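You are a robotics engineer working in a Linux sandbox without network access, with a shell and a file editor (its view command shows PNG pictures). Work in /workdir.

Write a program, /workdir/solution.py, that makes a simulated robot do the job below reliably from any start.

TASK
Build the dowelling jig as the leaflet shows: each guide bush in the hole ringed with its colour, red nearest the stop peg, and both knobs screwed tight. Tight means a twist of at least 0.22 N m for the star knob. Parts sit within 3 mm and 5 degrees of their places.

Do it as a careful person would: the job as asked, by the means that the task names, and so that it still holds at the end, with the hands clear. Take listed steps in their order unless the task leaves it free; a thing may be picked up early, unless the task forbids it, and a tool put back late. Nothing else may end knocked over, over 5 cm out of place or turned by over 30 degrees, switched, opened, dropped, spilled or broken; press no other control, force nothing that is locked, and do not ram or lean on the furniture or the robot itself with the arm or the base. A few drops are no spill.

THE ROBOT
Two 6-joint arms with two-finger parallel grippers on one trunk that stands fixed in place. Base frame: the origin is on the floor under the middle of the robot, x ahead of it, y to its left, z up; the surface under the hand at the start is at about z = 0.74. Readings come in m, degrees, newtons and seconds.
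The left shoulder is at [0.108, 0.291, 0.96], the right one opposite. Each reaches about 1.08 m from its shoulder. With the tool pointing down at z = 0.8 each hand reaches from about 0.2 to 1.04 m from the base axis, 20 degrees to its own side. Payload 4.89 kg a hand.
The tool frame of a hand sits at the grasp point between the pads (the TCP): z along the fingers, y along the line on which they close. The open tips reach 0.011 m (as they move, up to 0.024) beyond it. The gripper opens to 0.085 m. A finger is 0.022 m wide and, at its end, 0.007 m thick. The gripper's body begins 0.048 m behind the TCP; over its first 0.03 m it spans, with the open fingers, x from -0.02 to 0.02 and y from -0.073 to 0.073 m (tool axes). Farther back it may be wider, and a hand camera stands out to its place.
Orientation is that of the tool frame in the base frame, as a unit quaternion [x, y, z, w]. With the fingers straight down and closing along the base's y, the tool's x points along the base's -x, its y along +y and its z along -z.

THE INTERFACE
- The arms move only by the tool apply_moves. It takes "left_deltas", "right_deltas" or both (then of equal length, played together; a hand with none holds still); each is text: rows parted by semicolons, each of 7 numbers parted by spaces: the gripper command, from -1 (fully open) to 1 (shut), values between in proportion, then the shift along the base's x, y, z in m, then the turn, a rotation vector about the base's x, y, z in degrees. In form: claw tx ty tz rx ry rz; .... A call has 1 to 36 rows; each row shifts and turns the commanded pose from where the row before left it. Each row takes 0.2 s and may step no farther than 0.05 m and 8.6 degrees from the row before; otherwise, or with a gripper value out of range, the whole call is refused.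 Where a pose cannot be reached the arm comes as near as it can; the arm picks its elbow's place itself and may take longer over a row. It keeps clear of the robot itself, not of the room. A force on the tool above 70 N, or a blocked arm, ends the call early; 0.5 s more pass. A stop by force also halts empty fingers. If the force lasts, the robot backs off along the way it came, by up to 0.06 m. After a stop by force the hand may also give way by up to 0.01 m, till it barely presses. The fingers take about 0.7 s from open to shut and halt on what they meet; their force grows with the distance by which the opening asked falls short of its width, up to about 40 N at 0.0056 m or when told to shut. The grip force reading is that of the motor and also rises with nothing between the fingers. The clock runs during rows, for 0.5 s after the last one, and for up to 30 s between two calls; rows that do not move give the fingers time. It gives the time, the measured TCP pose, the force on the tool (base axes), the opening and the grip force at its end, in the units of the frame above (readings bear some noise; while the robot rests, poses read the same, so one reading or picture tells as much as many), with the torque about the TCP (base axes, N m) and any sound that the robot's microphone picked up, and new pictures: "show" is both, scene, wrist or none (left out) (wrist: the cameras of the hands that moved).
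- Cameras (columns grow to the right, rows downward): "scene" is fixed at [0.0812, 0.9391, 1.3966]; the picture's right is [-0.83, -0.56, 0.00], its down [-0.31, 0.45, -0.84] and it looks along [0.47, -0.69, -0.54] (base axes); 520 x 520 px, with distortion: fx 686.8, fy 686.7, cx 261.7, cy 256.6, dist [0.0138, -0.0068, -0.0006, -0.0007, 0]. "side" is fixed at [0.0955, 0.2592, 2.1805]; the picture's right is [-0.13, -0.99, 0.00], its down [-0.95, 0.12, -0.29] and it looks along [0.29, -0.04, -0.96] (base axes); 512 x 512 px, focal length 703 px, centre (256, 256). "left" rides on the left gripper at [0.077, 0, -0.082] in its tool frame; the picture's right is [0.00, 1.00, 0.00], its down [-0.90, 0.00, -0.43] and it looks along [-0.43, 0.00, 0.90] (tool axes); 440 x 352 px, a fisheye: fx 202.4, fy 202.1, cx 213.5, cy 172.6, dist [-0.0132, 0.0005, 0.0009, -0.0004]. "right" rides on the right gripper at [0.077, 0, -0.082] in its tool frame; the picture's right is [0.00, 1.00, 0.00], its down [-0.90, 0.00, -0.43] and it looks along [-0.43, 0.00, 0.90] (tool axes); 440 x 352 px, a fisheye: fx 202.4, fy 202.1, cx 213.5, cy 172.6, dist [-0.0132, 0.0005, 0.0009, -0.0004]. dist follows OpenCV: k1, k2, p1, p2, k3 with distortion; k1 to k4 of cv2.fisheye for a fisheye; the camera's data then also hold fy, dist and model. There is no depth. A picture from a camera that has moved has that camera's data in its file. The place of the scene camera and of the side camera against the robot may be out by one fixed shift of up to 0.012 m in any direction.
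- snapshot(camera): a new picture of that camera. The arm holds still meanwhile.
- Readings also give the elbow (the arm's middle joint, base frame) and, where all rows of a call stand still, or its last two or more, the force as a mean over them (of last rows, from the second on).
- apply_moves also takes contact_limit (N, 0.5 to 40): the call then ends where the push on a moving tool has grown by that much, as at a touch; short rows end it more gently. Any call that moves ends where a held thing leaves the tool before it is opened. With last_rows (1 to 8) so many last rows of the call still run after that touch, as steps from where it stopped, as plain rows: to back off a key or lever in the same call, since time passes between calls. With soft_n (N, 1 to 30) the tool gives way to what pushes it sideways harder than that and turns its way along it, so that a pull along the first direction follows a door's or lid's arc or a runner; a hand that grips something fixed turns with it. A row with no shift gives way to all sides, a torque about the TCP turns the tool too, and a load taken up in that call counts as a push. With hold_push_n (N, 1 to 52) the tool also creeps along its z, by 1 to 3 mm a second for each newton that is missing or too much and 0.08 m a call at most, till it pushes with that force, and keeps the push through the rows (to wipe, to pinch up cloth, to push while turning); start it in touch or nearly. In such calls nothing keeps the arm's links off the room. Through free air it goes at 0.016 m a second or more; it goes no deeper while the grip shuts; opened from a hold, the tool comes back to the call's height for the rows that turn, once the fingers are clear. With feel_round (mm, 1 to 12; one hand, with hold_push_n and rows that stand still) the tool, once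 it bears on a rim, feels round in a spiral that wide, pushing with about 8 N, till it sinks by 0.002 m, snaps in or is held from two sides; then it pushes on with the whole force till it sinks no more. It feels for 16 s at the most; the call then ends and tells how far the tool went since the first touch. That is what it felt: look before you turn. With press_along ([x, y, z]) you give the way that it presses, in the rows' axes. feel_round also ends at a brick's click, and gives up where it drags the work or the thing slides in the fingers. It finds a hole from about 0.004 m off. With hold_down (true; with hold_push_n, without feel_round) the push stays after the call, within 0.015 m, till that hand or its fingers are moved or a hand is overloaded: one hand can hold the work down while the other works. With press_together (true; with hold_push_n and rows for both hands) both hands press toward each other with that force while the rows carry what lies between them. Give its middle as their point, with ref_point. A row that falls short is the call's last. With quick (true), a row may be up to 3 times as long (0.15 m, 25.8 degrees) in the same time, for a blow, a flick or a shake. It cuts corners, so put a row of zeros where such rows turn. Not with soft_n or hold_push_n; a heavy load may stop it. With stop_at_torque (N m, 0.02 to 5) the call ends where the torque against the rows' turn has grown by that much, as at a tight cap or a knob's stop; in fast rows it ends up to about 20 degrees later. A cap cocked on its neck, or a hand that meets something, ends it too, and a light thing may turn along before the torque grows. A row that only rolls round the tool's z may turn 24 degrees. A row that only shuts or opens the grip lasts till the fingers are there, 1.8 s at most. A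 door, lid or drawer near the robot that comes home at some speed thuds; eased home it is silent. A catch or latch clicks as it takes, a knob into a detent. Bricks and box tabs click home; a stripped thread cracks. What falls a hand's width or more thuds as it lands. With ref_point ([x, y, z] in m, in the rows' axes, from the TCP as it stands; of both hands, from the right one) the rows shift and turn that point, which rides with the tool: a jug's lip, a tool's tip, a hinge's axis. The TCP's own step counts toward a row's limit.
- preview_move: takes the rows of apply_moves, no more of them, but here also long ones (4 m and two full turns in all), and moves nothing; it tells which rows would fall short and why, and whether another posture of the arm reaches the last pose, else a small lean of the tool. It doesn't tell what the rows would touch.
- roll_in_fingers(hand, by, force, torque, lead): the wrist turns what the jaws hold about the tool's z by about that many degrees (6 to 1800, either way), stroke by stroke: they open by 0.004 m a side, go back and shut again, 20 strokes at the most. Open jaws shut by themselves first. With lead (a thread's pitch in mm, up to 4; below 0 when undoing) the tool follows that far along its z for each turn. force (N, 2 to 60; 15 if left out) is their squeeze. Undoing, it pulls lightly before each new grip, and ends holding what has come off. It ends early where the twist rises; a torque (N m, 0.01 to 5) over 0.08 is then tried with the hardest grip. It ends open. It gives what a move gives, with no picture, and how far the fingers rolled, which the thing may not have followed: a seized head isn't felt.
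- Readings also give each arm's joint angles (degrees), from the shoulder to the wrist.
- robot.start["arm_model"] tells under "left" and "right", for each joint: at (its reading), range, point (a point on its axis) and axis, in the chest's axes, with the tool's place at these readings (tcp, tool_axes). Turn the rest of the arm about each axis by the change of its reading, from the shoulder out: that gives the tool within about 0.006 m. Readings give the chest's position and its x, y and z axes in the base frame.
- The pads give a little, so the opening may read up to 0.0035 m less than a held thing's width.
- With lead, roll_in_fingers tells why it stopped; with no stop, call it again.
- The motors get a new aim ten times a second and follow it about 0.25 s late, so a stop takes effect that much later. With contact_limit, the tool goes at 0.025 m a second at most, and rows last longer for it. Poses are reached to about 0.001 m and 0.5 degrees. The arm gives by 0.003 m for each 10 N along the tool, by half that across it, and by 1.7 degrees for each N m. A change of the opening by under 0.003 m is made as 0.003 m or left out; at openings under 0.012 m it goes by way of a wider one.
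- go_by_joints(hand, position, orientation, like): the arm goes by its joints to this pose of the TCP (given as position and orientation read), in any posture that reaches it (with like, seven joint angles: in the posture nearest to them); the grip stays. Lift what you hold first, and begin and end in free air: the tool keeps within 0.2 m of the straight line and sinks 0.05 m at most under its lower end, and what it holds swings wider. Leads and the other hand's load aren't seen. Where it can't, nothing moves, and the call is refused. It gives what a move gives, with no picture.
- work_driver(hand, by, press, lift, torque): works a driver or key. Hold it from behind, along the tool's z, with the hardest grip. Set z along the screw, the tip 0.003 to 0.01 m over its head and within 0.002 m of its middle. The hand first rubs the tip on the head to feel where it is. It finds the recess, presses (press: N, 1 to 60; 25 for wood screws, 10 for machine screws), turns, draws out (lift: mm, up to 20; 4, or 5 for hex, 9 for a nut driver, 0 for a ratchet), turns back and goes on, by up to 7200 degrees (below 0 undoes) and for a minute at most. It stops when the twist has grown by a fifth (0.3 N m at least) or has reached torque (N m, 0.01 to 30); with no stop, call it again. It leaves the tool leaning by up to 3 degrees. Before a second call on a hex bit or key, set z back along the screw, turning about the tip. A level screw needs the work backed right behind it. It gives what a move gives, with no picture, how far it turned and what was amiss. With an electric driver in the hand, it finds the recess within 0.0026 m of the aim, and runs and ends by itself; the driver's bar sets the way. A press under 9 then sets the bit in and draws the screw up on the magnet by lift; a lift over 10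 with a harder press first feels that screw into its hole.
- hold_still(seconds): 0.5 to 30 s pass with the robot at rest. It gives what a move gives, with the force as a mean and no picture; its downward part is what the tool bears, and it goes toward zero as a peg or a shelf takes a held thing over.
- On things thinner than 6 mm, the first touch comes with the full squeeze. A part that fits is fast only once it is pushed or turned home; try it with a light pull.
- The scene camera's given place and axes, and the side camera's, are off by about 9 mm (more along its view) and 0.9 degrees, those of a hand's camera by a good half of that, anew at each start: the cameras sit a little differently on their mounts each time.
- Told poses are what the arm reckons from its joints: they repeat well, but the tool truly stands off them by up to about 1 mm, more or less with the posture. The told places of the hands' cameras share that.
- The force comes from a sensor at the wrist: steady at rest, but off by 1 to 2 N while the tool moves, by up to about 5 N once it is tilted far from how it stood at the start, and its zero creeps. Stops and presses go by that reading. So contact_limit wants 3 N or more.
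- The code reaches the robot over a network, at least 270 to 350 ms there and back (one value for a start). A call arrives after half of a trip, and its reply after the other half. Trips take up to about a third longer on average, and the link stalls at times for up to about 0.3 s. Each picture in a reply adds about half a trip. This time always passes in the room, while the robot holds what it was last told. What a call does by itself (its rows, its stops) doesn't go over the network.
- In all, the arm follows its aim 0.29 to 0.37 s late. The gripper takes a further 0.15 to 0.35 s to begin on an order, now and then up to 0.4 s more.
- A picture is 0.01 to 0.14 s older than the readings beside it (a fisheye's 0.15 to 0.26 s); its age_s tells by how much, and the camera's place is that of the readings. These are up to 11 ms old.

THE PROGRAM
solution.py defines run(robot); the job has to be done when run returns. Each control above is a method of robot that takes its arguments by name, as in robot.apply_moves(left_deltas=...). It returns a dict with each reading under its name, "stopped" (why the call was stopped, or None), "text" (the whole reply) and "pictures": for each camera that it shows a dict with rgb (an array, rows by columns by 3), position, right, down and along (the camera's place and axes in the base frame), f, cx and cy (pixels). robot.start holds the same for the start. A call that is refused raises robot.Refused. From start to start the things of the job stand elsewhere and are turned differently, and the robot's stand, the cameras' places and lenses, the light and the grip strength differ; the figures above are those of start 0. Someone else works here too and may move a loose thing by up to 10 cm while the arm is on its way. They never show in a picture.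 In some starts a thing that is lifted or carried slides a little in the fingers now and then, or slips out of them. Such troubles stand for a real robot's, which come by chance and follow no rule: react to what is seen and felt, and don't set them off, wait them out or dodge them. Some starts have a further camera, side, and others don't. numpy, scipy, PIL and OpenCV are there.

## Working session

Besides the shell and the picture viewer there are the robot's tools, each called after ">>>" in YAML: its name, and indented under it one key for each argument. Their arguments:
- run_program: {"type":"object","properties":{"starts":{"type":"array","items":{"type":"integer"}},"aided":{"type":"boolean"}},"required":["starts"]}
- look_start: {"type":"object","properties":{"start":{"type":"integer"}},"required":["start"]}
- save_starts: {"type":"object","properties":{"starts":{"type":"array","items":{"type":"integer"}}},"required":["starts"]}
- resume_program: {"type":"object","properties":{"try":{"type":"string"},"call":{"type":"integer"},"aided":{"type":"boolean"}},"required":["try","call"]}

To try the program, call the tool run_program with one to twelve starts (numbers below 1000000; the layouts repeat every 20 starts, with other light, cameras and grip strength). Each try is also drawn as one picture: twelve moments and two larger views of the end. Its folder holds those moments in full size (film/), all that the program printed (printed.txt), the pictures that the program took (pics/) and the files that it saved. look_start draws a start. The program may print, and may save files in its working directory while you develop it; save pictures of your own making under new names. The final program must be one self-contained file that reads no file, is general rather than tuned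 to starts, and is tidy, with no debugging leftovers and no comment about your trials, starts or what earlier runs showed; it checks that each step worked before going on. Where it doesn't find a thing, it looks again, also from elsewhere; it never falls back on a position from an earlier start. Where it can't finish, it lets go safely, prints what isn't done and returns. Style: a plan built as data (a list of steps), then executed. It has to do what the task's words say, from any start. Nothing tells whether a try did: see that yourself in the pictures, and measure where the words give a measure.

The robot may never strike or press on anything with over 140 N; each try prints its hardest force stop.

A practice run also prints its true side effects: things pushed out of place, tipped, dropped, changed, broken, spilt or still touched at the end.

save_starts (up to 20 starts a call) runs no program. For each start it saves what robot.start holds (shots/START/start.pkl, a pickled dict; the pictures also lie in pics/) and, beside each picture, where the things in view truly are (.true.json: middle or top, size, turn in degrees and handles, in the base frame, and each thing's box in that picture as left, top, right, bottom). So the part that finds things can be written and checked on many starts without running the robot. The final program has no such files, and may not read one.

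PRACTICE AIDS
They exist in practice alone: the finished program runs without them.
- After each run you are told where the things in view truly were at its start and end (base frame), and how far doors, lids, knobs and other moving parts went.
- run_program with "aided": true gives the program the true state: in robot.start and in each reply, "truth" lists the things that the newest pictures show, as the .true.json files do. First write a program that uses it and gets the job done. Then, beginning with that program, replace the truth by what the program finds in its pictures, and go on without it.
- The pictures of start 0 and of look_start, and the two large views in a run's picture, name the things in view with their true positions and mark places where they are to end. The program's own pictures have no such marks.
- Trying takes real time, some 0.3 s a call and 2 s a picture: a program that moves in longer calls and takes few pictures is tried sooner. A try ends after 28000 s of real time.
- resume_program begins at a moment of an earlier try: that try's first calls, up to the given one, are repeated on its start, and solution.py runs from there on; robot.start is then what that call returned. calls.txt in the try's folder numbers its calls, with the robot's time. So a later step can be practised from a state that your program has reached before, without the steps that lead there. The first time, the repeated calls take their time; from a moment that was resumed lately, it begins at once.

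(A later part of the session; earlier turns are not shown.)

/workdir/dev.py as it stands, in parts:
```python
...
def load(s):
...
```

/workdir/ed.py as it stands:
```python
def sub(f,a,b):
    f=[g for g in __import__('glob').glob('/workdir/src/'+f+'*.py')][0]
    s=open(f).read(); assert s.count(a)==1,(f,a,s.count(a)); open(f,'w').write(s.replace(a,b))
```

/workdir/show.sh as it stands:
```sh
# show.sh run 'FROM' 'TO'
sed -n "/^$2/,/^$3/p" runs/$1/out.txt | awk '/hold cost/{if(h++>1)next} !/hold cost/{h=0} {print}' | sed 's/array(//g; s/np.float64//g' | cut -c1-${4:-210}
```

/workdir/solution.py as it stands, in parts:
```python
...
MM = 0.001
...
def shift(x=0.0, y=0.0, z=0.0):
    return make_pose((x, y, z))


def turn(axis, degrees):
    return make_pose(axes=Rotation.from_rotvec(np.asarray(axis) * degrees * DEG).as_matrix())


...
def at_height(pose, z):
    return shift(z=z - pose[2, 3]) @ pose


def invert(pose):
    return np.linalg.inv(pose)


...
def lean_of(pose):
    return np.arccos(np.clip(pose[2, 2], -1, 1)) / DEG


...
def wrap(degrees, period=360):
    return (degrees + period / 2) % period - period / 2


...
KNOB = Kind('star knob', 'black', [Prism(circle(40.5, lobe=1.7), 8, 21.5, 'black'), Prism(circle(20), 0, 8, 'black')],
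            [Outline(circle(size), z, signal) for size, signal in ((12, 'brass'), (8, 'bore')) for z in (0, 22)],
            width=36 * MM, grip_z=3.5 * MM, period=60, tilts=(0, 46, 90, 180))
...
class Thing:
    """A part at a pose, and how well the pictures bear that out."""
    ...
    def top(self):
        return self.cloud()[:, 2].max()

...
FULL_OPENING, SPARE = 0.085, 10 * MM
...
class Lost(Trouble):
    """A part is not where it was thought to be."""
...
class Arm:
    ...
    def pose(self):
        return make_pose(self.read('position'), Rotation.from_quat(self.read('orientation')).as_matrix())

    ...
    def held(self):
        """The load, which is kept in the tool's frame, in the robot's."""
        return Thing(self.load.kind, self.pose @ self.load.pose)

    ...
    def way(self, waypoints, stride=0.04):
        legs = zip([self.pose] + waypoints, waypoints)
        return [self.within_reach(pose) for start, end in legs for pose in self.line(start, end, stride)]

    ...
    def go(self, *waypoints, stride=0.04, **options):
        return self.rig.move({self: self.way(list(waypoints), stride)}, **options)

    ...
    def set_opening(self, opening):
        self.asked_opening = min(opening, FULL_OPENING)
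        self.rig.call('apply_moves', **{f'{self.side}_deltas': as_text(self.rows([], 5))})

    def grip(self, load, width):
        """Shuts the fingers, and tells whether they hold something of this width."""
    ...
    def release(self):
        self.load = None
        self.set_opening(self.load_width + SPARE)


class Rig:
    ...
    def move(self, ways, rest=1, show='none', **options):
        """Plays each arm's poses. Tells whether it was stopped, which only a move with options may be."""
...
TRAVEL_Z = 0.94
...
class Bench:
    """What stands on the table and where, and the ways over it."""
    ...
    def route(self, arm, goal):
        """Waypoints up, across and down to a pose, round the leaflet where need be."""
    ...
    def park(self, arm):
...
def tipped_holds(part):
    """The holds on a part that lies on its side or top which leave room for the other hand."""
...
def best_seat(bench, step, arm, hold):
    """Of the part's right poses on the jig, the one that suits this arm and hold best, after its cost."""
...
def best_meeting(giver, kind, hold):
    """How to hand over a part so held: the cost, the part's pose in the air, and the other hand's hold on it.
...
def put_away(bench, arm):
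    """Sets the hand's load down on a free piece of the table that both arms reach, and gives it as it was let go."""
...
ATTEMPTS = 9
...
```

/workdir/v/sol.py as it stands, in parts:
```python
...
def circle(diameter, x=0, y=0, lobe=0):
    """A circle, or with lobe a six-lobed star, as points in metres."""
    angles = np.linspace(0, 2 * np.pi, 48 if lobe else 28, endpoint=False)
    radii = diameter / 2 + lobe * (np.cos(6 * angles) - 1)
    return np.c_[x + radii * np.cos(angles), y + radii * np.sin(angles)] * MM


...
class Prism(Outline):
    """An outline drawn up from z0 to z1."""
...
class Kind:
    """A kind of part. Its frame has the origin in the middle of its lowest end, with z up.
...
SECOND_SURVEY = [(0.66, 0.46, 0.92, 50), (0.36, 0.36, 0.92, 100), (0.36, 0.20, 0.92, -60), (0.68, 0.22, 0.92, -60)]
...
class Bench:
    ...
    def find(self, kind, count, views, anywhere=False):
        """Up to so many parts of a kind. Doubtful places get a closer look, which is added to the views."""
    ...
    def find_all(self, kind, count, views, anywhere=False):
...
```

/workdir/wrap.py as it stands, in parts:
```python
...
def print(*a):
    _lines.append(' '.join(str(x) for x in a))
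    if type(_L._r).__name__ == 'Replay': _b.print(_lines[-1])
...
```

```bash
cd /workdir; python3 - <<'E'
from ed import sub
sub('10',"""KNOB = Kind('star knob', 'black', [Prism(circle(40.5, lobe=1.7), 8, 21.5, 'black'), Prism(circle(20), 0, 8, 'black')],""",
"""KNOB = Kind('star knob', 'black', [Prism(circle(40.5, lobe=1.8), 10, 22, 'black'), Prism(circle(20), 0, 10, 'black')],""")
E
cat buildc.sh buildd.sh; cat chaos.py; cat wrap.py
```

```text
cd /workdir; cat src/[0-9]*.py wrap.py chaos.py > solution.py; echo "CHAOS = $1" >> solution.py; python3 -c "import solution"
cat src/[0-9]*.py > solution.py; echo "CHAOS = $1" >> solution.py; cat chaos2.py wrap.py >> solution.py; python3 -c "import solution"

# ---- dev: drop practice
import random as _rnd
def _drop(bench, arm, rng, spin=True):
    k = arm.load.kind
    opts = []
    for spot in ground_grid((0.5, 0.66, -0.42, 0.43), 0.03, TABLE).reshape(-1, 3):
        gap = min(np.linalg.norm(t.cloud()[:, :2] - spot[:2], axis=1).min() for t in bench.things())
        opts.append((-gap + 0.03 * rng.random() + 9 * (arm.sign * spot[1] < -0.1), spot))
    x, y, _ = cheapest(opts)[1]
    bench.park(arm.other)
    tool = hand_pose(x, y, rng.uniform(0.83, 0.88), rng.uniform(-60, 60), rng.uniform(-40, 10) * (not k.long))
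    arm.go(*bench.route(arm, tool))
    part = arm.held; arm.load = None; arm.set_opening(0.07)
    return part
def _truth(name, near):
    for _, _, r in _L.log[::-1]:
        c = [t for t in r.get('truth', []) if name.split()[-1] in t['name'] and name.split()[0] in t['name']] if r['pictures'] else []
        if c:
            t = min(c, key=lambda t: np.linalg.norm(np.array(t['centre']) - near)); return np.array(t['centre']) / MM, t['tilt']
def _run(robot):
    bench = Bench(Rig(robot)); rng = _rnd.Random(int(robot.start['left_position'][0] * 1e4))
    bench.survey([step.kind for step in PLAN])
    for i in CHAOS:
        step = PLAN[i]; print(step.name.upper(), len(robot.log), bench.rig.reading['t'])
        try:
            if not bench.rig.holder:
                take_hold(bench, step); lift(bench.rig.holder, 0.02, 8)
            if lean_of(DOWN @ bench.rig.holder.load.pose) > TIPPED: hand_over(bench, bench.rig.holder)
            lost = _drop(bench, bench.rig.holder, rng)
            for attempt in range(3):
                try:
                    bench.find_again(lost); part = bench.loose[-1]
                    print('FOUND', step.kind.name, round(part.match, 2), part.middle / MM, round(lean_of(part.pose)), 'true', _truth(step.kind.name, part.middle))
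                    others = [t for t in bench.loose if t is not part and t.kind.name == part.kind.name]
                    for t in others: t.kind = replace(t.kind, name='x' + t.kind.name)
                    try: take_hold(bench, step)
                    finally:
                        for t in others: t.kind = step.kind
                    lift(bench.rig.holder, 0.02, 8)
                    if lean_of(DOWN @ bench.rig.holder.load.pose) > TIPPED: hand_over(bench, bench.rig.holder)
                    arm = bench.rig.holder
                    sight_load(arm, bench.look_from(arm, hand_pose(0.5, arm.sign * 0.2, 0.94)))
                    c, tilt = _truth(step.kind.name, arm.pose[:3, 3])
                    print('HELD', step.kind.name, 'err', carry(invert(arm.pose), c * MM) / MM - carry(arm.load.pose, step.kind.deck / 2 * Z) / MM, 'tilt', tilt)
                    break
                except Lost as e: print(f'Trouble: {e}.'); lost = e.thing
                except Misheld as e: print(f'Trouble: {e}.'); lost = put_away(bench, bench.rig.holder)
            if bench.rig.holder and (CHAOS + [None])[CHAOS.index(i) + 1] != i:
                bench.find_again(put_away(bench, bench.rig.holder)); part = bench.loose[-1]
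                print('PUT', step.kind.name, round(lean_of(part.pose)), 'true', _truth(step.kind.name, part.middle))
        except Trouble as e:
            print(f'Trouble: (outer) {e}.')
            if bench.rig.holder: put_away(bench, bench.rig.holder)
    print('done')


# ---- dev wrapper
import pickle as _pickle, traceback as _tb
np.set_printoptions(precision=2, suppress=True, linewidth=170)
class _Logged:
    def __init__(s, robot):
        s._r, s.start, s.Refused, s.log = robot, robot.start, robot.Refused, [('start', {}, s._slim(robot.start))]
        s.truth = robot.start.get('truth')
    def _slim(s, r):
        r = dict(r)
        r['pictures'] = {k: dict(p, rgb=cv2.imencode('.png', p['rgb'])[1]) for k, p in (r.get('pictures') or {}).items() if k in ('left', 'right')}
        return r
    def __getattr__(s, name):
        def f(**kw):
            r = getattr(s._r, name)(**kw)
            s.log.append((name, kw, s._slim(r)))
            return r
        return f
import builtins as _b
_lines = []
def print(*a):
    _lines.append(' '.join(str(x) for x in a))
    if type(_L._r).__name__ == 'Replay': _b.print(_lines[-1])
_run = run
def run(robot):
    global _L
    _L = _Logged(robot)
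    try: _run(_L)
    except Exception: print(_tb.format_exc())
    finally:
        if type(robot).__name__ == 'Replay': return
        open('out.txt', 'w').write('\n'.join(_lines) + '\n'); _b.print(' | '.join([l for l in _lines[:-1] if l.startswith(('Trouble','Stopped','The hands'))]+[_lines[-1][-300:]]))
        _pickle.dump(_L.log, open('log.pkl', 'wb'))
```

```bash
cd /workdir; cat buildx.sh; cat > chaos11.py <<'E'

# ---- dev: knob stood on its edge
def _drop(bench, B, rng, spin=True):
    A, kind = B.other, B.load.kind
    H = tipped_holds(Thing(kind, shift(0.5, 0, 0.76) @ turn(X, 90)))
    (_, in_air, top), H = min(((best_meeting(A, kind, h.pose), h) for h in H), key=lambda o: o[0][0])
    bench.park(A)
    B.go(*bench.route(B, in_air @ top.pose))
    off = (B.held.pose[:3, 3] - in_air[:3, 3])
    t = shift(*off) @ in_air @ H.pose
    A.asked_opening = H.width + SPARE
    A.go(*bench.route(A, t @ shift(z=-0.1)), t @ shift(z=-0.04)); A.go(t, stride=0.004, contact_limit=5)
    print('reverse', A.grip(Thing(kind, invert(H.pose)), H.width), A.opening)
    B.release(); B.go(B.pose @ shift(z=-0.035), stride=0.02); A.go(A.pose @ shift(z=-0.08), stride=0.02)
    return put_away(bench, A)
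KNOB.grip_z = 11 * MM
E
cat src/[0-9]*.py wrap.py chaos.py chaos11.py > solution.py; echo "CHAOS = [10,10]" >> solution.py; python3 -c "import solution"
```

```text
cd /workdir; cat src/[0-9]*.py wrap.py $1 > solution.py; echo "CHAOS = $2" >> solution.py; python3 -c "import solution"
```

>>> run_program:
  starts: [211,205]
  aided: true

```text
start 211: the program ran to its end; ended at 562 s after 108 calls; force stops 0; side effects: dowel knob is still touched; picture: runs/032_start211/film.png
truly, at the start (base frame, m): black jig base middle [0.695, 0.11, 0.787], turned -90.0 degrees; stop peg middle [0.798, 0.098, 0.758], turned -59.0 degrees; cherry fence middle [0.49, 0.322, 0.759], turned 89.0 degrees; red guide bush middle [0.64, 0.473, 0.753], turned -5.0 degrees; yellow guide bush middle [0.639, 0.358, 0.754], turned 125.0 degrees; blue guide bush middle [0.487, 0.159, 0.753], turned 90.0 degrees; maple guide bar middle [0.808, 0.438, 0.749], turned 16.0 degrees; walnut spacer middle [0.565, -0.055, 0.757], turned 34.0 degrees; wide washer middle [0.57, -0.123, 0.763], turned -90.0 degrees; walnut spacer middle [0.769, -0.079, 0.757], turned 39.0 degrees; wide washer middle [0.57, -0.187, 0.763], turned -90.0 degrees; star knob middle [0.819, -0.222, 0.751], turned -121.0 degrees; star knob middle [0.833, 0.012, 0.751], turned -151.0 degrees
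truly, at the end (base frame, m): black jig base middle [0.695, 0.11, 0.787], turned -90.0 degrees; stop peg middle [0.798, 0.098, 0.758], turned -59.0 degrees; cherry fence middle [0.49, 0.322, 0.759], turned 89.0 degrees; red guide bush middle [0.64, 0.473, 0.753], turned -5.0 degrees; yellow guide bush middle [0.639, 0.358, 0.754], turned 125.0 degrees; blue guide bush middle [0.487, 0.159, 0.753], turned 90.0 degrees; maple guide bar middle [0.808, 0.438, 0.749], turned 16.0 degrees; walnut spacer middle [0.565, -0.055, 0.757], turned 34.0 degrees; wide washer middle [0.57, -0.123, 0.763], turned -90.0 degrees; walnut spacer middle [0.769, -0.079, 0.757], turned 39.0 degrees; wide washer middle [0.57, -0.187, 0.763], turned -90.0 degrees; star knob middle [0.819, -0.222, 0.751], turned -121.0 degrees; star knob middle [0.5, 0.2, 0.917], turned -121.0 degrees
done

start 205: the program ran to its end; ended at 503 s after 99 calls; force stops 0; side effects: dowel knob is still touched; picture: runs/032_start205/film.png
truly, at the start (base frame, m): black jig base middle [0.671, -0.058, 0.787], turned -97.0 degrees; stop peg middle [0.534, 0.073, 0.75], turned -39.0 degrees; cherry fence middle [0.485, 0.08, 0.765], turned -90.0 degrees; red guide bush middle [0.552, -0.059, 0.753], turned 155.0 degrees; yellow guide bush middle [0.545, -0.174, 0.753], turned 148.0 degrees; blue guide bush middle [0.554, 0.01, 0.753], turned 173.0 degrees; maple guide bar middle [0.648, 0.303, 0.749], turned 136.0 degrees; walnut spacer middle [0.464, -0.373, 0.757], turned 101.0 degrees; wide washer middle [0.52, -0.323, 0.763], turned -90.0 degrees; walnut spacer middle [0.468, -0.195, 0.757], turned -140.0 degrees; wide washer middle [0.52, -0.387, 0.763], turned -90.0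 degrees; star knob middle [0.707, -0.239, 0.751], turned 172.0 degrees; star knob middle [0.579, -0.254, 0.751], turned 109.0 degrees; dowelling jig leaflet middle [0.908, -0.008, 0.873], turned -97.0 degrees
truly, at the end (base frame, m): black jig base middle [0.671, -0.058, 0.787], turned -97.0 degrees; stop peg middle [0.534, 0.073, 0.75], turned -39.0 degrees; cherry fence middle [0.485, 0.08, 0.765], turned -90.0 degrees; red guide bush middle [0.552, -0.059, 0.753], turned 155.0 degrees; yellow guide bush middle [0.545, -0.174, 0.753], turned 148.0 degrees; blue guide bush middle [0.554, 0.01, 0.753], turned 173.0 degrees; maple guide bar middle [0.648, 0.303, 0.749], turned 136.0 degrees; walnut spacer middle [0.464, -0.373, 0.757], turned 101.0 degrees; wide washer middle [0.52, -0.323, 0.763], turned -90.0 degrees; walnut spacer middle [0.468, -0.195, 0.757], turned -140.0 degrees; wide washer middle [0.52, -0.387, 0.763], turned -90.0 degrees; star knob middle [0.5, -0.2, 0.916], turned 60.0 degrees; star knob middle [0.579, -0.254, 0.751], turned 109.0 degrees
done
```

```bash
cd /workdir; for s in 211 205; do bash show.sh 032_start$s 'FIRST KNOB' 'XXX' | cut -c1-220; done
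```

```text
FIRST KNOB 10 34.4
  hold cost 0.24 left -9 [ 0.    0.   33.96] 46
  seen 0.76 [-0.27  1.37] 0
  seen 0.75 [0.05 0.42] 0
  at [-0.02  0.09  0.25] None
  grip 0.0355 34.4
  grip 0.0192 34.9
reverse True 0.0192
star knob [(0.48, [540.3 ,  20.79, 758.22]), 90), (0.2, [727.57,  -4.99, 770.  ]), 180)]
  again [(0.39, [540.15,  20.64, 758.22]), 90), (0.15, [729.13, 221.03, 782.31]), 46), (0.15, [523.61, 369.35, 776.31]), 46)]
star knob [(0.39, [540.15,  20.64, 758.22]), 90)]
  again [(0.52, [540.11,  21.31, 758.22]), 90), (0.2, [718.15,  -5.92, 780.  ]), 0)]
FOUND star knob 0.52 [540.11  21.31 758.22] 90 true ([540.,  15., 758.]), 90)
  hold cost 0.25 right 58 [ 0.    9.34 -3.  ] 30
  seen 0.62 [ 0.43 -1.52] 90
  seen 0.62 [ 0.26 -0.25] 90
  at [ 0.64 -0.25 -0.54] None
  grip 0.0192 34.8
  load 0.59 [-0.09  0.02 -0.92] [ 0.   -0.04  0.4 ] 0.0192
  meet [-0.44  0.53  0.75] [-0.19  0.04  0.15] None [10.8, 15.1, 0.0, 126.0, 151.0, 46.4, -75.6] [14.5, 15.8, 0.0, 123.2, 153.0, 46.0, 20.5]
  grip 0.0355 34.1
  load 0.79 [-0.08  0.53  0.29] [ 0.02 -0.04 -0.23] 0.0355
HELD star knob err [ 0.88 -0.92 -0.95] tilt 1
FIRST KNOB 66 354.0
  grip 0.0192 34.5
reverse True 0.0192
star knob [(0.52, [540.16,  20.84, 758.22]), 90)]
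  again [(0.51, [540.28,  21.46, 758.22]), 90), (0.18, [727.38,  -5.25, 770.  ]), 180), (0.16, [518.42, 383.29, 758.31]), 46)]
FOUND star knob 0.51 [540.28  21.46 758.22] 90 true ([540.,  15., 758.]), 90)
  hold cost 0.25 right 56 [ 0.    9.34 -3.  ] 30
  seen 0.67 [-0.03 -3.12] 90
  seen 0.63 [0.23 1.26] 90
  at [-0.3  -0.32  0.26] None
  grip 0.0192 35.0
  load 0.56 [-0.1  -0.11 -0.96] [-0.   -0.05 -1.55] 0.0192
  meet [-0.16  0.38  0.24] [-0.02  0.01  0.04] None [10.8, 15.2, 0.0, 126.7, 152.7, 45.9, -74.8] [14.9, 15.2, 0.0, 124.2, 156.0, 47.3, 22.2]
  grip 0.0355 34.5
  load 0.76 [-0.16  0.53  0.92] [ 0.02  0.08 -0.12] 0.0355
HELD star knob err [ 0.43 -0.83 -0.88] tilt 1
done
FIRST KNOB 13 77.7
  hold cost 0.20 right 108 [ 0.    0.   33.96] 46
  seen 0.86 [-0.27  0.15] 0
  seen 0.78 [ 0.13 -0.18] 0
  at [ 0.29 -0.2   0.25] None
  grip 0.0356 34.0
  grip 0.0192 34.0
reverse True 0.0192
star knob [(0.49, [572.19, 198.17, 758.22]), 90)]
  again [(0.51, [572.13, 198.37, 758.22]), 90), (0.16, [727.98,  90.28, 746.  ]), 180), (0.16, [ 715.09, -110.76,  770.  ]), 180)]
FOUND star knob 0.51 [572.13 198.37 758.22] 90 true ([571., 193., 758.]), 90)
  hold cost 0.29 left 103 [ 0.    9.34 -3.  ] 30
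  seen 0.65 [0.26 0.41] 90
  seen 0.67 [ 0.23 -0.12] 90
  at [-0.04  0.27  0.36] None
  grip 0.0192 33.8
  load 0.51 [-0.04  0.04 -0.33] [ 0.   -0.03  0.72] 0.0192
  meet [-0.22  0.17 -0.71] [-0.12  0.22  0.01] None [10.6, 15.1, 0.0, 126.5, 152.1, 45.9, -75.3] [15.0, 15.2, 0.0, 123.3, 153.9, 47.4, 21.4]
  grip 0.0356 33.7
  load 0.88 [-0.15 -0.28  1.11] [-0.02  0.12  0.17] 0.0356
HELD star knob err [ 0.75  0.28 -0.06] tilt 1
FIRST KNOB 60 304.3
  grip 0.0192 33.8
reverse True 0.0192
star knob [(0.49, [571.28, 200.48, 758.22]), 90)]
  again [(0.5, [571.31, 200.58, 758.22]), 90), (0.17, [665.01,  81.46, 746.  ]), 180), (0.16, [724.39,  19.94, 782.31]), 46)]
FOUND star knob 0.5 [571.31 200.58 758.22] 90 true ([570., 196., 758.]), 90)
  hold cost 0.28 left 104 [ 0.    9.34 -3.  ] 30
  seen 0.64 [-0.27  0.24] 90
  seen 0.63 [0.18 0.3 ] 90
  at [0.22 0.23 0.06] None
  grip 0.0192 34.2
  load 0.54 [-0.03  0.1  -0.16] [ 0.   -0.02  1.37] 0.0192
  meet [ 0.03  0.34 -0.01] [ 0.38 -0.08 -0.08] None [10.7, 15.2, 0.0, 126.3, 152.2, 46.2, -74.9] [14.9, 15.4, 0.0, 123.7, 155.3, 47.3, 21.9]
  grip 0.0356 33.5
  load 0.85 [-0.14 -0.28  0.08] [-0.01  0.09 -0.79] 0.0356
HELD star knob err [0.28 0.33 0.86] tilt 2
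done
```

```bash
cd /workdir; python3 - <<'E'
from ed import sub
sub('10',"period=60, tilts=(0, 46, 90, 180))","period=60, tilts=(0, 46, 90, 180), least_match=0.36)")
sub('60','''    def find(self, kind, count, views, anywhere=False):
        """Up to so many parts of a kind. Doubtful places get a closer look, which is added to the views."""''','''    def find(self, kind, count, views, anywhere=False, share=1.0):
        """Up to so many parts of a kind that show with this share of the usual clearness.

        Doubtful places get a closer look, which is added to the views.
        """''')
sub('60',"if fit.match > kind.least_match]\n\n    def find_all(self, kind, count, views, anywhere=False):\n        for stations in ([], SECOND_SURVEY):",
"if fit.match > share * kind.least_match]\n\n    def find_all(self, kind, count, views, anywhere=False):\n        \"\"\"So many parts of a kind. If they don't show, it looks from elsewhere and makes do with fainter sightings.\"\"\"\n        for stations, share in (([], 1.0), (SECOND_SURVEY, 0.65)):")
sub('60',"found = self.find(kind, count, views, anywhere)\n","found = self.find(kind, count, views, anywhere, share)\n")
E
grep -h "slipped out" runs/0[12]*/out.txt runs/03*/out.txt | sort | uniq -c; grep -A4 "guide bar slipped" runs/0*/out.txt | cut -c1-200 | head -50; cat chaos2.py
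```

```text
      1     raise Lost(dropped, 'slipped out of the fingers')
      1 <run_path>.Lost: the stop peg slipped out of the fingers
      1 Trouble the fence slipped out of the fingers
      1 Trouble: (outer) the red bush slipped out of the fingers.
      5 Trouble: the blue bush slipped out of the fingers.
      5 Trouble: the guide bar slipped out of the fingers.
      3 Trouble: the spacer slipped out of the fingers.
      5 Trouble: the star knob slipped out of the fingers.
      1 Trouble: the yellow bush slipped out of the fingers.
runs/011_start78/out.txt:Trouble: the guide bar slipped out of the fingers.
runs/011_start78/out.txt-guide bar [(0.79, array([581.85, 370.62, 748.27]), 2)]
runs/011_start78/out.txt-  hold cost 0.03 left
runs/011_start78/out.txt-  seen 0.91 [0.59 0.06] 2
runs/011_start78/out.txt-  seen 0.88 [-0.12  0.17] 2
--
runs/026_start145/out.txt:Trouble: the guide bar slipped out of the fingers.
runs/026_start145/out.txt-guide bar [(0.6, array([651.35, 302.93, 749.  ]), 0)]
runs/026_start145/out.txt-  again [(0.66, array([651.28, 302.95, 749.  ]), 0), (0.19, array([633.23, 130.01, 767.  ]), 0), (0.11, array([486.37, 105.86, 749.  ]), 0)]
runs/026_start145/out.txt-FOUND guide bar 0.66 [651.28 302.95 749.  ] 0 put [636.27 296.56 923.01] 6 true [(array([651., 303., 749.]), 0)]
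runs/026_start145/out.txt-  hold cost 0.13 left 149 [-25.    0.   26.3] 48
--
runs/028_start201/out.txt:Trouble: the guide bar slipped out of the fingers.
runs/028_start201/out.txt-guide bar [(0.74, array([ 630.11, -194.69,  749.  ]), 0)]
runs/028_start201/out.txt-  again [(0.83, array([ 630.06, -194.68,  749.  ]), 0), (0.1, array([491.2 , 152.62, 767.  ]), 0), (0.09, array([628.97, 177.2 , 767.  ]), 0)]
runs/028_start201/out.txt-  hold cost 0.08 right -103 [25.  -0.  26.3] 48
runs/028_start201/out.txt-  seen 0.91 [ 0.37 -0.41] 0
--
runs/028_start202/out.txt:Trouble: the guide bar slipped out of the fingers.
runs/028_start202/out.txt-guide bar [(0.56, array([426.02, 388.59, 749.  ]), 0)]
runs/028_start202/out.txt-  again [(0.65, array([425.99, 388.78, 749.  ]), 0), (0.13, array([487.57, 230.24, 767.  ]), 0), (0.09, array([ 352.27, -173.81,  772.91]), 0)]
runs/028_start202/out.txt-  hold cost 0.19 left -46 [-25.    0.   26.3] 48
runs/028_start202/out.txt-  seen 0.73 [-0.03  0.17] 0
--
runs/028_start203/out.txt:Trouble: the guide bar slipped out of the fingers.
runs/028_start203/out.txt-guide bar [(0.66, array([628.95, 334.8 , 749.  ]), 0)]
runs/028_start203/out.txt-  again [(0.73, array([628.47, 334.84, 749.  ]), 0), (0.15, array([334.61, 102.61, 749.  ]), 0), (0.09, array([ 370.77, -238.32,  749.  ]), 0)]
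runs/028_start203/out.txt-  hold cost 0.08 left -89 [-25.    0.   26.3] 48
runs/028_start203/out.txt-  seen 0.80 [ 0.11 -0.21] 0


# ---- dev: drop practice during whole jobs
import random as _rnd
_line_up, _done = line_up, set()
def _truth(name):
    for _, _, r in _L.log[::-1]:
        c = [(np.array(t['centre']) / MM, t['tilt']) for t in r.get('truth', []) if name.split()[-1] in t['name'] and name.split()[0] in t['name']] if r['pictures'] else []
        if c: return c
_find_again = Bench.find_again
def _fa(self, thing):
    _find_again(self, thing); part = self.loose[-1]
    print('FOUND', part.kind.name, round(part.match, 2), part.middle / MM, round(lean_of(part.pose)), 'true', _truth(part.kind.name))
Bench.find_again = _fa
def line_up(bench, step, arm):
    rng = _rnd.Random(int(bench.rig.robot.start['left_position'][0] * 1e4) * 100 + PLAN.index(step))
    if step not in _done and rng.random() < CHAOS:
        _done.add(step)
        seat = best_seat(bench, step, arm, invert(arm.load.pose))[1]
        bench.park(arm.other)
        poses = arm.way(bench.route(arm, at_height(seat @ invert(arm.load.pose), TRAVEL_Z)))
        n = rng.randint(2, len(poses) + 2)
        bench.rig.move({arm: poses[:n]})
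        part = arm.held; arm.load = None; arm.set_opening(0.06); arm.set_opening(0)
        raise Lost(part, f'was let fall at {part.middle / MM}')
    return _line_up(bench, step, arm)
```

```bash
cd /workdir; cat > chaos12.py <<'E'


# ---- dev: long parts let fall over the jig
import random as _rnd
_line_up, _done = line_up, []
PLAN = PLAN[:CHAOS[0]]; ATTEMPTS = 12
def _truth(name):
    for _, _, r in _L.log[::-1]:
        c = [(np.array(t['centre']) / MM, t['tilt'], t['yaw']) for t in r.get('truth', []) if name.split()[-1] in t['name'] and name.split()[0] in t['name']] if r['pictures'] else []
        if c: return c
_find_again = Bench.find_again
def _fa(self, thing):
    try: _find_again(self, thing)
    except Trouble:
        print('NOT FOUND', _truth(thing.kind.name)); raise
    part = self.loose[-1]
    print('FOUND', part.kind.name, round(part.match, 2), part.middle / MM, round(lean_of(part.pose)), 'true', _truth(part.kind.name))
Bench.find_again = _fa
def line_up(bench, step, arm):
    rng = _rnd.Random(int(bench.rig.robot.start['left_position'][0] * 1e4) * 100 + len(_done))
    if _done.count(step) < CHAOS[1].get(PLAN.index(step), 0):
        _done.append(step)
        seat = best_seat(bench, step, arm, invert(arm.load.pose))[1]
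        on_base = invert(bench.base.pose) @ seat
        bench.park(arm.other)
        poses = arm.way(bench.route(arm, at_height(bench.base.pose @ shift(y=-on_base[1, 3]) @ on_base @ invert(arm.load.pose), TRAVEL_Z)))
        n = rng.randint(max(2, len(poses) - 4), len(poses) + 1)
        bench.rig.move({arm: poses[:n]})
        part = arm.held; arm.load = None; arm.set_opening(0.06); arm.set_opening(0.05)
        raise Lost(part, f'was let fall at {part.middle / MM}')
    return _line_up(bench, step, arm)
E
cat > buildy.sh <<'E'
cd /workdir; cat src/[0-9]*.py > solution.py; echo "CHAOS = $2" >> solution.py; cat $1 wrap.py >> solution.py; python3 -c "import solution"
E
bash buildy.sh chaos12.py "(5, {1: 1, 4: 3})"
```

```text
(no output)
```

>>> run_program:
  starts: [219,204,207,208]
  aided: true

```text
start 219: the program ran to its end; ended at 935 s after 201 calls; force stops 0; side effects: dowel fence was dropped, not set down; dowel bar was dropped, not set down; picture: runs/033_start219/film.png
truly, at the start (base frame, m): black jig base middle [0.733, -0.063, 0.787], turned -95.0 degrees; stop peg middle [0.783, 0.382, 0.758], turned -94.0 degrees; cherry fence middle [0.532, 0.169, 0.759], turned -92.0 degrees; red guide bush middle [0.681, 0.152, 0.753], turned -71.0 degrees; yellow guide bush middle [0.588, 0.023, 0.753], turned 118.0 degrees; blue guide bush middle [0.511, -0.046, 0.753], turned -71.0 degrees; maple guide bar middle [0.616, 0.465, 0.749], turned 54.0 degrees; walnut spacer middle [0.612, -0.158, 0.757], turned -114.0 degrees; wide washer middle [0.52, -0.173, 0.763], turned -90.0 degrees; walnut spacer middle [0.569, -0.341, 0.757], turned -63.0 degrees; wide washer middle [0.52, -0.237, 0.763], turned -90.0 degrees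; star knob middle [0.437, -0.074, 0.751], turned -143.0 degrees; star knob middle [0.809, -0.305, 0.751], turned -118.0 degrees
truly, at the end (base frame, m): black jig base middle [0.733, -0.063, 0.787], turned -95.0 degrees; stop peg middle [0.756, 0.007, 0.768], turned 169.0 degrees; cherry fence middle [0.783, -0.067, 0.771], turned -95.0 degrees; red guide bush middle [0.681, 0.152, 0.753], turned -71.0 degrees; yellow guide bush middle [0.587, 0.023, 0.753], turned 118.0 degrees; blue guide bush middle [0.511, -0.046, 0.753], turned -71.0 degrees; maple guide bar middle [0.754, -0.064, 0.807], turned -95.0 degrees; walnut spacer middle [0.763, 0.04, 0.781], turned -117.0 degrees; wide washer middle [0.52, -0.173, 0.763], turned -90.0 degrees; walnut spacer middle [0.744, -0.169, 0.781], turned -66.0 degrees; wide washer middle [0.52, -0.237, 0.763], turned -90.0 degrees; star knob middle [0.437, -0.074, 0.751], turned -143.0 degrees; star knob middle [0.809, -0.305, 0.751], turned -118.0 degrees
Trouble: the fence was let fall at [705.96 -34.21 921.26]. | Trouble: the guide bar was let fall at [732.6  -63.56 923.68]. | Trouble: the guide bar was let fall at [731.53 -63.44 922.55]. | Trouble: the guide bar was let fall at [691.57 -62.   922.65]. | The jig is built.

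start 204: the program ran to its end; ended at 933 s after 204 calls; force stops 0; side effects: dowel fence was dropped, not set down; dowel bar was dropped, not set down; picture: runs/033_start204/film.png
truly, at the start (base frame, m): black jig base middle [0.524, -0.116, 0.787], turned -157.0 degrees; stop peg middle [0.398, 0.174, 0.758], turned 131.0 degrees; cherry fence middle [0.673, 0.325, 0.759], turned 85.0 degrees; red guide bush middle [0.364, 0.127, 0.753], turned -65.0 degrees; yellow guide bush middle [0.617, 0.066, 0.753], turned -162.0 degrees; blue guide bush middle [0.74, 0.036, 0.753], turned 133.0 degrees; maple guide bar middle [0.518, 0.37, 0.749], turned 80.0 degrees; walnut spacer middle [0.52, -0.352, 0.757], turned -152.0 degrees; wide washer middle [0.47, -0.273, 0.763], turned -90.0 degrees; walnut spacer middle [0.787, -0.308, 0.757], turned 121.0 degrees; wide washer middle [0.47, -0.337, 0.763], turned -90.0 degrees; star knob middle [0.703, -0.358, 0.751], turned -174.0 degrees; star knob middle [0.626, -0.427, 0.751], turned -42.0 degrees
truly, at the end (base frame, m): black jig base middle [0.524, -0.11, 0.787], turned -160.0 degrees; stop peg middle [0.597, -0.1, 0.768], turned 137.0 degrees; cherry fence middle [0.541, -0.157, 0.771], turned 20.0 degrees; red guide bush middle [0.364, 0.127, 0.753], turned -65.0 degrees; yellow guide bush middle [0.617, 0.065, 0.753], turned 98.0 degrees; blue guide bush middle [0.74, 0.036, 0.753], turned 133.0 degrees; maple guide bar middle [0.532, -0.129, 0.807], turned -160.0 degrees; walnut spacer middle [0.432, -0.166, 0.781], turned -46.0 degrees; wide washer middle [0.47, -0.273, 0.763], turned -90.0 degrees; walnut spacer middle [0.63, -0.093, 0.781], turned 26.0 degrees; wide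 washer middle [0.47, -0.337, 0.763], turned -90.0 degrees; star knob middle [0.703, -0.358, 0.751], turned -174.0 degrees; star knob middle [0.626, -0.427, 0.751], turned -42.0 degrees
Trouble: the fence was let fall at [574.36  35.32 921.03]. | Trouble: the guide bar was let fall at [525.53 -87.57 922.36]. | Trouble: the guide bar was let fall at [533.46 -84.65 883.08]. | Trouble: the guide bar was let fall at [530.99 -84.06 917.4 ]. | The jig is built.

start 207: the program ran to its end; ended at 1760 s after 366 calls; force stops 0; side effects: dowel fence was dropped, not set down; dowel bar was dropped, not set down; picture: runs/033_start207/film.png
truly, at the start (base frame, m): black jig base middle [0.687, 0.114, 0.787], turned 93.0 degrees; stop peg middle [0.556, 0.231, 0.758], turned 22.0 degrees; cherry fence middle [0.471, 0.124, 0.759], turned 30.0 degrees; red guide bush middle [0.485, 0.436, 0.753], turned -84.0 degrees; yellow guide bush middle [0.717, 0.443, 0.753], turned -53.0 degrees; blue guide bush middle [0.541, -0.005, 0.753], turned -18.0 degrees; maple guide bar middle [0.683, 0.372, 0.749], turned -7.0 degrees; walnut spacer middle [0.528, -0.337, 0.757], turned 26.0 degrees; wide washer middle [0.47, -0.173, 0.763], turned -90.0 degrees; walnut spacer middle [0.632, -0.076, 0.757], turned -33.0 degrees; wide washer middle [0.47, -0.237, 0.763], turned -90.0 degrees; star knob middle [0.407, -0.022, 0.751], turned 124.0 degrees; star knob middle [0.562, -0.132, 0.751], turned -66.0 degrees; dowelling jig leaflet middle [0.9, 0.073, 0.873], turned -88.0 degrees
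truly, at the end (base frame, m): black jig base middle [0.687, 0.114, 0.787], turned 93.0 degrees; stop peg middle [0.675, 0.041, 0.768], turned 25.0 degrees; cherry fence middle [0.637, 0.111, 0.771], turned -87.0 degrees; red guide bush middle [0.485, 0.436, 0.753], turned -84.0 degrees; yellow guide bush middle [0.717, 0.443, 0.753], turned -53.0 degrees; blue guide bush middle [0.541, -0.005, 0.753], turned -17.0 degrees; maple guide bar middle [0.667, 0.113, 0.807], turned 93.0 degrees; walnut spacer middle [0.661, 0.217, 0.781], turned 48.0 degrees; wide washer middle [0.47, -0.173, 0.763], turned -90.0 degrees; walnut spacer middle [0.672, 0.008, 0.781], turned -94.0 degrees; wide washer middle [0.47, -0.237, 0.763], turned -90.0 degrees; star knob middle [0.407, -0.022, 0.751], turned 124.0 degrees; star knob middle [0.562, -0.132, 0.751], turned -66.0 degrees
Trouble: the fence was let fall at [687.08 113.25 921.  ]. | Trouble: the fence could not be gripped. | Trouble: the fence could not be gripped. | Trouble: the fence could not be gripped. | Trouble: the fence could not be gripped. | Trouble: the fence has to be moved to open ground first. | Trouble: the fence is not where it was. | Trouble: the guide bar was let fall at [689.36 177.76 924.  ]. | Trouble: the guide bar was let fall at [686.26 114.07 922.64]. | Trouble: the guide bar was let fall at [686.57 113.98 923.51]. | The jig is built.

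start 208: the program ran to its end; ended at 1215 s after 260 calls; force stops 0; side effects: dowel bar was dropped, not set down; dowel fence was dropped, not set down; picture: runs/033_start208/film.png
truly, at the start (base frame, m): black jig base middle [0.609, 0.102, 0.787], turned -14.0 degrees; stop peg middle [0.715, 0.229, 0.758], turned 178.0 degrees; cherry fence middle [0.365, 0.105, 0.759], turned -84.0 degrees; red guide bush middle [0.675, -0.048, 0.753], turned 52.0 degrees; yellow guide bush middle [0.581, 0.335, 0.753], turned 145.0 degrees; blue guide bush middle [0.517, 0.374, 0.753], turned 48.0 degrees; maple guide bar middle [0.698, 0.452, 0.749], turned 70.0 degrees; walnut spacer middle [0.549, -0.107, 0.757], turned -32.0 degrees; wide washer middle [0.47, -0.173, 0.763], turned -90.0 degrees; walnut spacer middle [0.634, -0.135, 0.757], turned 93.0 degrees; wide washer middle [0.47, -0.237, 0.763], turned -90.0 degrees; star knob middle [0.434, -0.106, 0.751], turned -23.0 degrees; star knob middle [0.48, -0.356, 0.751], turned -94.0 degrees
truly, at the end (base frame, m): black jig base middle [0.609, 0.102, 0.787], turned -14.0 degrees; stop peg middle [0.543, 0.136, 0.768], turned -120.0 degrees; cherry fence middle [0.622, 0.151, 0.771], turned 166.0 degrees; red guide bush middle [0.501, -0.226, 0.749], turned 19.0 degrees; yellow guide bush middle [0.581, 0.335, 0.753], turned 145.0 degrees; blue guide bush middle [0.517, 0.374, 0.753], turned 48.0 degrees; maple guide bar middle [0.614, 0.122, 0.807], turned -14.0 degrees; walnut spacer middle [0.513, 0.148, 0.781], turned -120.0 degrees; wide washer middle [0.47, -0.173, 0.763], turned -90.0 degrees; walnut spacer middle [0.716, 0.096, 0.781], turned 151.0 degrees; wide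 washer middle [0.47, -0.237, 0.763], turned -90.0 degrees; star knob middle [0.434, -0.106, 0.751], turned -23.0 degrees; star knob middle [0.48, -0.356, 0.751], turned -94.0 degrees
Trouble: the fence was let fall at [609.48 103.53 920.35]. | Trouble: the spacer slipped out of the fingers. | Trouble: the guide bar was let fall at [608.29 101.95 922.1 ]. | Trouble: the guide bar was let fall at [578.25  -2.87 884.03]. | Trouble: the guide bar was let fall at [573.6   -2.18 923.4 ]. | Trouble: the guide bar slipped out of the fingers. | The jig is built.
```

```bash
cd /workdir; for s in 219 204 207 208; do echo $s; grep -E "FOUND|Trouble" runs/033_start$s/out.txt | sed 's/array//g' | cut -c1-160; done; bash show.sh 033_start207 'FENCE' 'FIRST SPACER' | cut -c1-150 | head -70
```

```text
219
Trouble: the fence was let fall at [705.96 -34.21 921.26].
FOUND fence 0.58 [732.33 -37.11 774.91] 90 true [(([726., -37., 775.]), 90, -90.0)]
Trouble: the guide bar was let fall at [732.6  -63.56 923.68].
FOUND guide bar 0.61 [619.18 -51.9  749.  ] 0 true [(([619., -51., 749.]), 180, -95.0)]
Trouble: the guide bar was let fall at [731.53 -63.44 922.55].
FOUND guide bar 0.8 [612.06 -60.44 749.  ] 0 true [(([612., -60., 749.]), 0, -94.0)]
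Trouble: the guide bar was let fall at [691.57 -62.   922.65].
FOUND guide bar 0.93 [694.46 -63.53 773.08] 0 true [(([694., -63., 773.]), 0, -95.0)]
204
Trouble: the fence was let fall at [574.36  35.32 921.03].
FOUND fence 0.73 [541.45  64.62 752.75] 180 true [(([542.,  64., 759.]), 180, 36.0)]
Trouble: the guide bar was let fall at [525.53 -87.57 922.36].
FOUND guide bar 0.9 [533.84 -85.29 790.73] 8 true [(([533., -85., 790.]), 8, -146.0)]
Trouble: the guide bar was let fall at [533.46 -84.65 883.08].
FOUND guide bar 0.9 [531.52 -84.91 790.49] 8 true [(([531., -84., 791.]), 8, -147.0)]
Trouble: the guide bar was let fall at [530.99 -84.06 917.4 ].
FOUND guide bar 0.89 [532.12 -77.71 790.16] 9 true [(([531., -77., 790.]), 9, -148.0)]
207
Trouble: the fence was let fall at [687.08 113.25 921.  ].
FOUND fence 0.58 [774.39 110.41 751.  ] 90 true [(([782., 112., 751.]), 90, 94.0)]
Trouble: the fence could not be gripped.
FOUND fence 0.6 [776.69 126.14 751.  ] 90 true [(([784., 128., 751.]), 90, 92.0)]
Trouble: the fence could not be gripped.
FOUND fence 0.65 [776.75 145.41 751.  ] 90 true [(([784., 147., 751.]), 90, 92.0)]
Trouble: the fence could not be gripped.
FOUND fence 0.64 [776.79 162.28 751.  ] 90 true [(([784., 164., 751.]), 90, 92.0)]
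Trouble: the fence could not be gripped.
FOUND fence 0.73 [776.85 180.27 751.  ] 90 true [(([784., 181., 751.]), 90, 92.0)]
Trouble: the fence has to be moved to open ground first.
FOUND fence 0.83 [542.42 103.59 764.15] 91 true [(([537., 105., 765.]), 90, -92.0)]
Trouble: the fence is not where it was.
FOUND fence 0.82 [488.22 113.27 751.  ] 90 true [(([483., 115., 751.]), 90, -97.0)]
Trouble: the guide bar was let fall at [689.36 177.76 924.  ].
FOUND guide bar 0.79 [708.07 169.85 772.91] 0 true [(([708., 171., 773.]), 0, 91.0)]
Trouble: the guide bar was let fall at [686.26 114.07 922.64].
FOUND guide bar 0.55 [720.03 113.67 772.91] 0 true [(([720., 115., 773.]), 180, 90.0)]
Trouble: the guide bar was let fall at [686.57 113.98 923.51].
FOUND guide bar 0.79 [706.19 116.97 772.91] 0 true [(([706., 118., 773.]), 0, 94.0)]
208
Trouble: the fence was let fall at [609.48 103.53 920.35].
FOUND fence 0.67 [575.89  60.34 774.98] 90 true [(([577.,  66., 775.]), 90, -22.0)]
Trouble: the spacer slipped out of the fingers.
FOUND spacer 0.69 [495.59 -90.73 756.75] 0 true [(([496., -90., 757.]), 180, -62.0), (([ 634., -135.,  757.]), 0, 93.0)]
Trouble: the guide bar was let fall at [608.29 101.95 922.1 ].
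FOUND guide bar 0.6 [577.27  -4.09 749.  ] 0 true [(([577.,  -4., 749.]), 180, -14.0)]
Trouble: the guide bar was let fall at [578.25  -2.87 884.03].
FOUND guide bar 0.59 [573.08  -3.04 749.  ] 0 true [(([573.,  -3., 749.]), 180, -21.0)]
Trouble: the guide bar was let fall at [573.6   -2.18 923.4 ].
FOUND guide bar 0.57 [570.93  -5.95 749.  ] 0 true [(([571.,  -6., 749.]), 180, -20.0)]
Trouble: the guide bar slipped out of the fingers.
FOUND guide bar 0.61 [573.43 -37.25 749.  ] 0 true [(([573., -37., 749.]), 180, -23.0)]
FENCE 38 197.3
  hold cost 0.13 left -128 [25.   -0.   43.97] 32
  seen 0.86 [-0.26 -0.26] 0
  seen 0.93 [ 0.21 -0.07] 0
  at [ 0.61 -0.11 -0.44] None
  grip 0.022 33.9
Trouble: the fence was let fall at [687.08 113.25 921.  ].
fence [(0.49, [774.52, 111.49, 751.  ]), 90)]
  again [(0.58, [774.39, 110.41, 751.  ]), 90), (0.14, [696.73, 230.93, 776.68]), 180), (0.09, [705.55, 269.32, 770.75]), 180)]
FOUND fence 0.58 [774.39 110.41 751.  ] 90 true [([782., 112., 751.]), 90, 94.0)]
  hold cost 7.65 left -78 [-97.    22.78  25.25] 31
  seen 0.56 [-4.32 -1.05] 90
  seen 0.42 [-1.18  1.4 ] 90
  at [ -1.59  -0.57 -13.01] stopped in row 4 (left hand): the force on the tool changed by as much
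  dragged [ 4.45 19.5 ] [ 4.64 19.72 -0.6 ] [-0.2, -2.4, 2.7]
Trouble: the fence could not be gripped.
fence [(0.7, [776.51, 127.34, 751.  ]), 90), (0.39, [709.13, 626.94, 756.86]), 180), (0.29, [771.2 , 266.35, 751.  ]), 90)]
  again [(0.6, [776.69, 126.14, 751.  ]), 90), (0.32, [771.08, 266.39, 751.  ]), 90), (0.3, [784.24, -14.07, 751.09]), 89)]
FOUND fence 0.6 [776.69 126.14 751.  ] 90 true [([784., 128., 751.]), 90, 92.0)]
  hold cost 19.05 left -70 [45.   22.78 25.25] 36
  seen 0.27 [-0.1   1.09] 90
  seen 0.39 [-0.08  0.47] 90
  at [ -0.26   0.45 -12.61] stopped in row 4 (left hand): the force on the tool changed by as much
  dragged [ 0. 20.] [ 0.49 18.9  -0.61] [-0.8, -3.2, 3.6]
Trouble: the fence could not be gripped.
fence [(0.68, [777.  , 144.85, 751.  ]), 90), (0.38, [715.73, 626.38, 757.59]), 180), (0.36, [778.45, 286.06, 751.  ]), 90)]
  again [(0.65, [776.75, 145.41, 751.  ]), 90), (0.36, [773.38, 285.3 , 751.  ]), 90), (0.25, [784.2 ,   4.65, 750.64]), 87)]
FOUND fence 0.65 [776.75 145.41 751.  ] 90 true [([784., 147., 751.]), 90, 92.0)]
  hold cost 19.09 left -72 [45.   22.78 25.25] 36
  seen 0.33 [-0.37  0.34] 90
  seen 0.53 [ 0.48 -0.01] 90
  at [ -0.14  -0.35 -12.62] stopped in row 3 (left hand): the force on the tool changed by as much
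  dragged [ 0. 20.] [ 0.35 19.07 -0.6 ] [-0.9, -3.5, 4.4]
Trouble: the fence could not be gripped.
fence [(0.7, [777.19, 161.88, 751.  ]), 90), (0.38, [718.14, 626.24, 757.5 ]), 180), (0.34, [772.68, 302.13, 752.95]), 93)]
  again [(0.64, [776.79, 162.28, 751.  ]), 90), (0.33, [772.49, 302.17, 752.75]), 94), (0.3, [784.19,  21.81, 751.  ]), 90)]
FOUND fence 0.64 [776.79 162.28 751.  ] 90 true [([784., 164., 751.]), 90, 92.0)]
  hold cost 19.28 left -74 [45.   22.78 25.25] 31
  seen 0.44 [-0.16 -0.09] 90
  seen 0.57 [0.16 0.43] 90
  at [-0.36  1.14 -7.53] stopped in row 5 (left hand): the force on the tool changed by as much
  dragged [ 0. 20.] [ 1.21 19.09 -0.8 ] [-1.4, -2.4, 3.0]
Trouble: the fence could not be gripped.
fence [(0.75, [777.45, 180.11, 751.  ]), 90), (0.33, [772.84, 319.71, 751.  ]), 90), (0.21, [652.44, 372.88, 770.75]), 180)]
  again [(0.73, [776.85, 180.27, 751.  ]), 90), (0.36, [784.37,  39.96, 751.  ]), 90), (0.25, [773.33, 319.79, 751.  ]), 90)]
FOUND fence 0.73 [776.85 180.27 751.  ] 90 true [([784., 181., 751.]), 90, 92.0)]
  hold cost 17.17 left -88 [-105.5    16.9    25.25] 31
  seen 0.51 [-0.12 -1.09] 90
  seen 0.60 [-0.04  0.34] 90
  at [ 0.42  0.35 -0.04] None
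  grip 0.026 33.6
Trouble: the fence has to be moved to open ground first.
fence [(0.87, [541.96, 103.2 , 764.52]), 93), (0.26, [634.8 , 621.74, 754.2 ]), 178)]
  again [(0.83, [542.42, 103.59, 764.15]), 91), (0.13, [590.54, 269.87, 783.25]), 0), (0.07, [602.25, -42.06, 752.75]), 180)]
FOUND fence 0.83 [542.42 103.59 764.15] 91 true [([537., 105., 765.]), 90, -92.0)]
  hold cost 0.09 right -131 [-45.    14.78  25.25] 36
  seen 0.88 [0.05 0.62] 91
  seen 0.01 [-10.03  10.28] 91
Trouble: the fence is not where it was.
fence [(0.85, [487.54, 112.67, 751.  ]), 90), (0.41, [472.17, -25.59, 751.  ]), 90), (0.28, [637.83, 621.47, 754.17]), 178)]
  again [(0.82, [488.22, 113.27, 751.  ]), 90), (0.41, [472.37, -24.44, 751.  ]), 90), (0.12, [534.37, 298.08, 770.75]), 180)]
FOUND fence 0.82 [488.22 113.27 751.  ] 90 true [([483., 115., 751.]), 90, -97.0)]
  hold cost 0.09 right -141 [-45.    14.78  25.25] 36
  seen 0.84 [0.76 1.67] 90
  seen 0.86 [ 0.09 -0.12] 90
  at [ 0.15 -0.28  0.08] None
  grip 0.026 33.9
  load 0.81 [0.71 1.58 0.34] [0.13 1.25 0.35] 0.026
  meet [-0.3   0.24  0.13] [-0.08 -0.05 -0.08] None [10.2, 20.4, 0.0, 114.9, 145.7, 45.6, 14.8] [14.4, 15.1, 0.0, 122.7, 150.9, 46.6, 20.4]
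  grip 0.022 33.8
```

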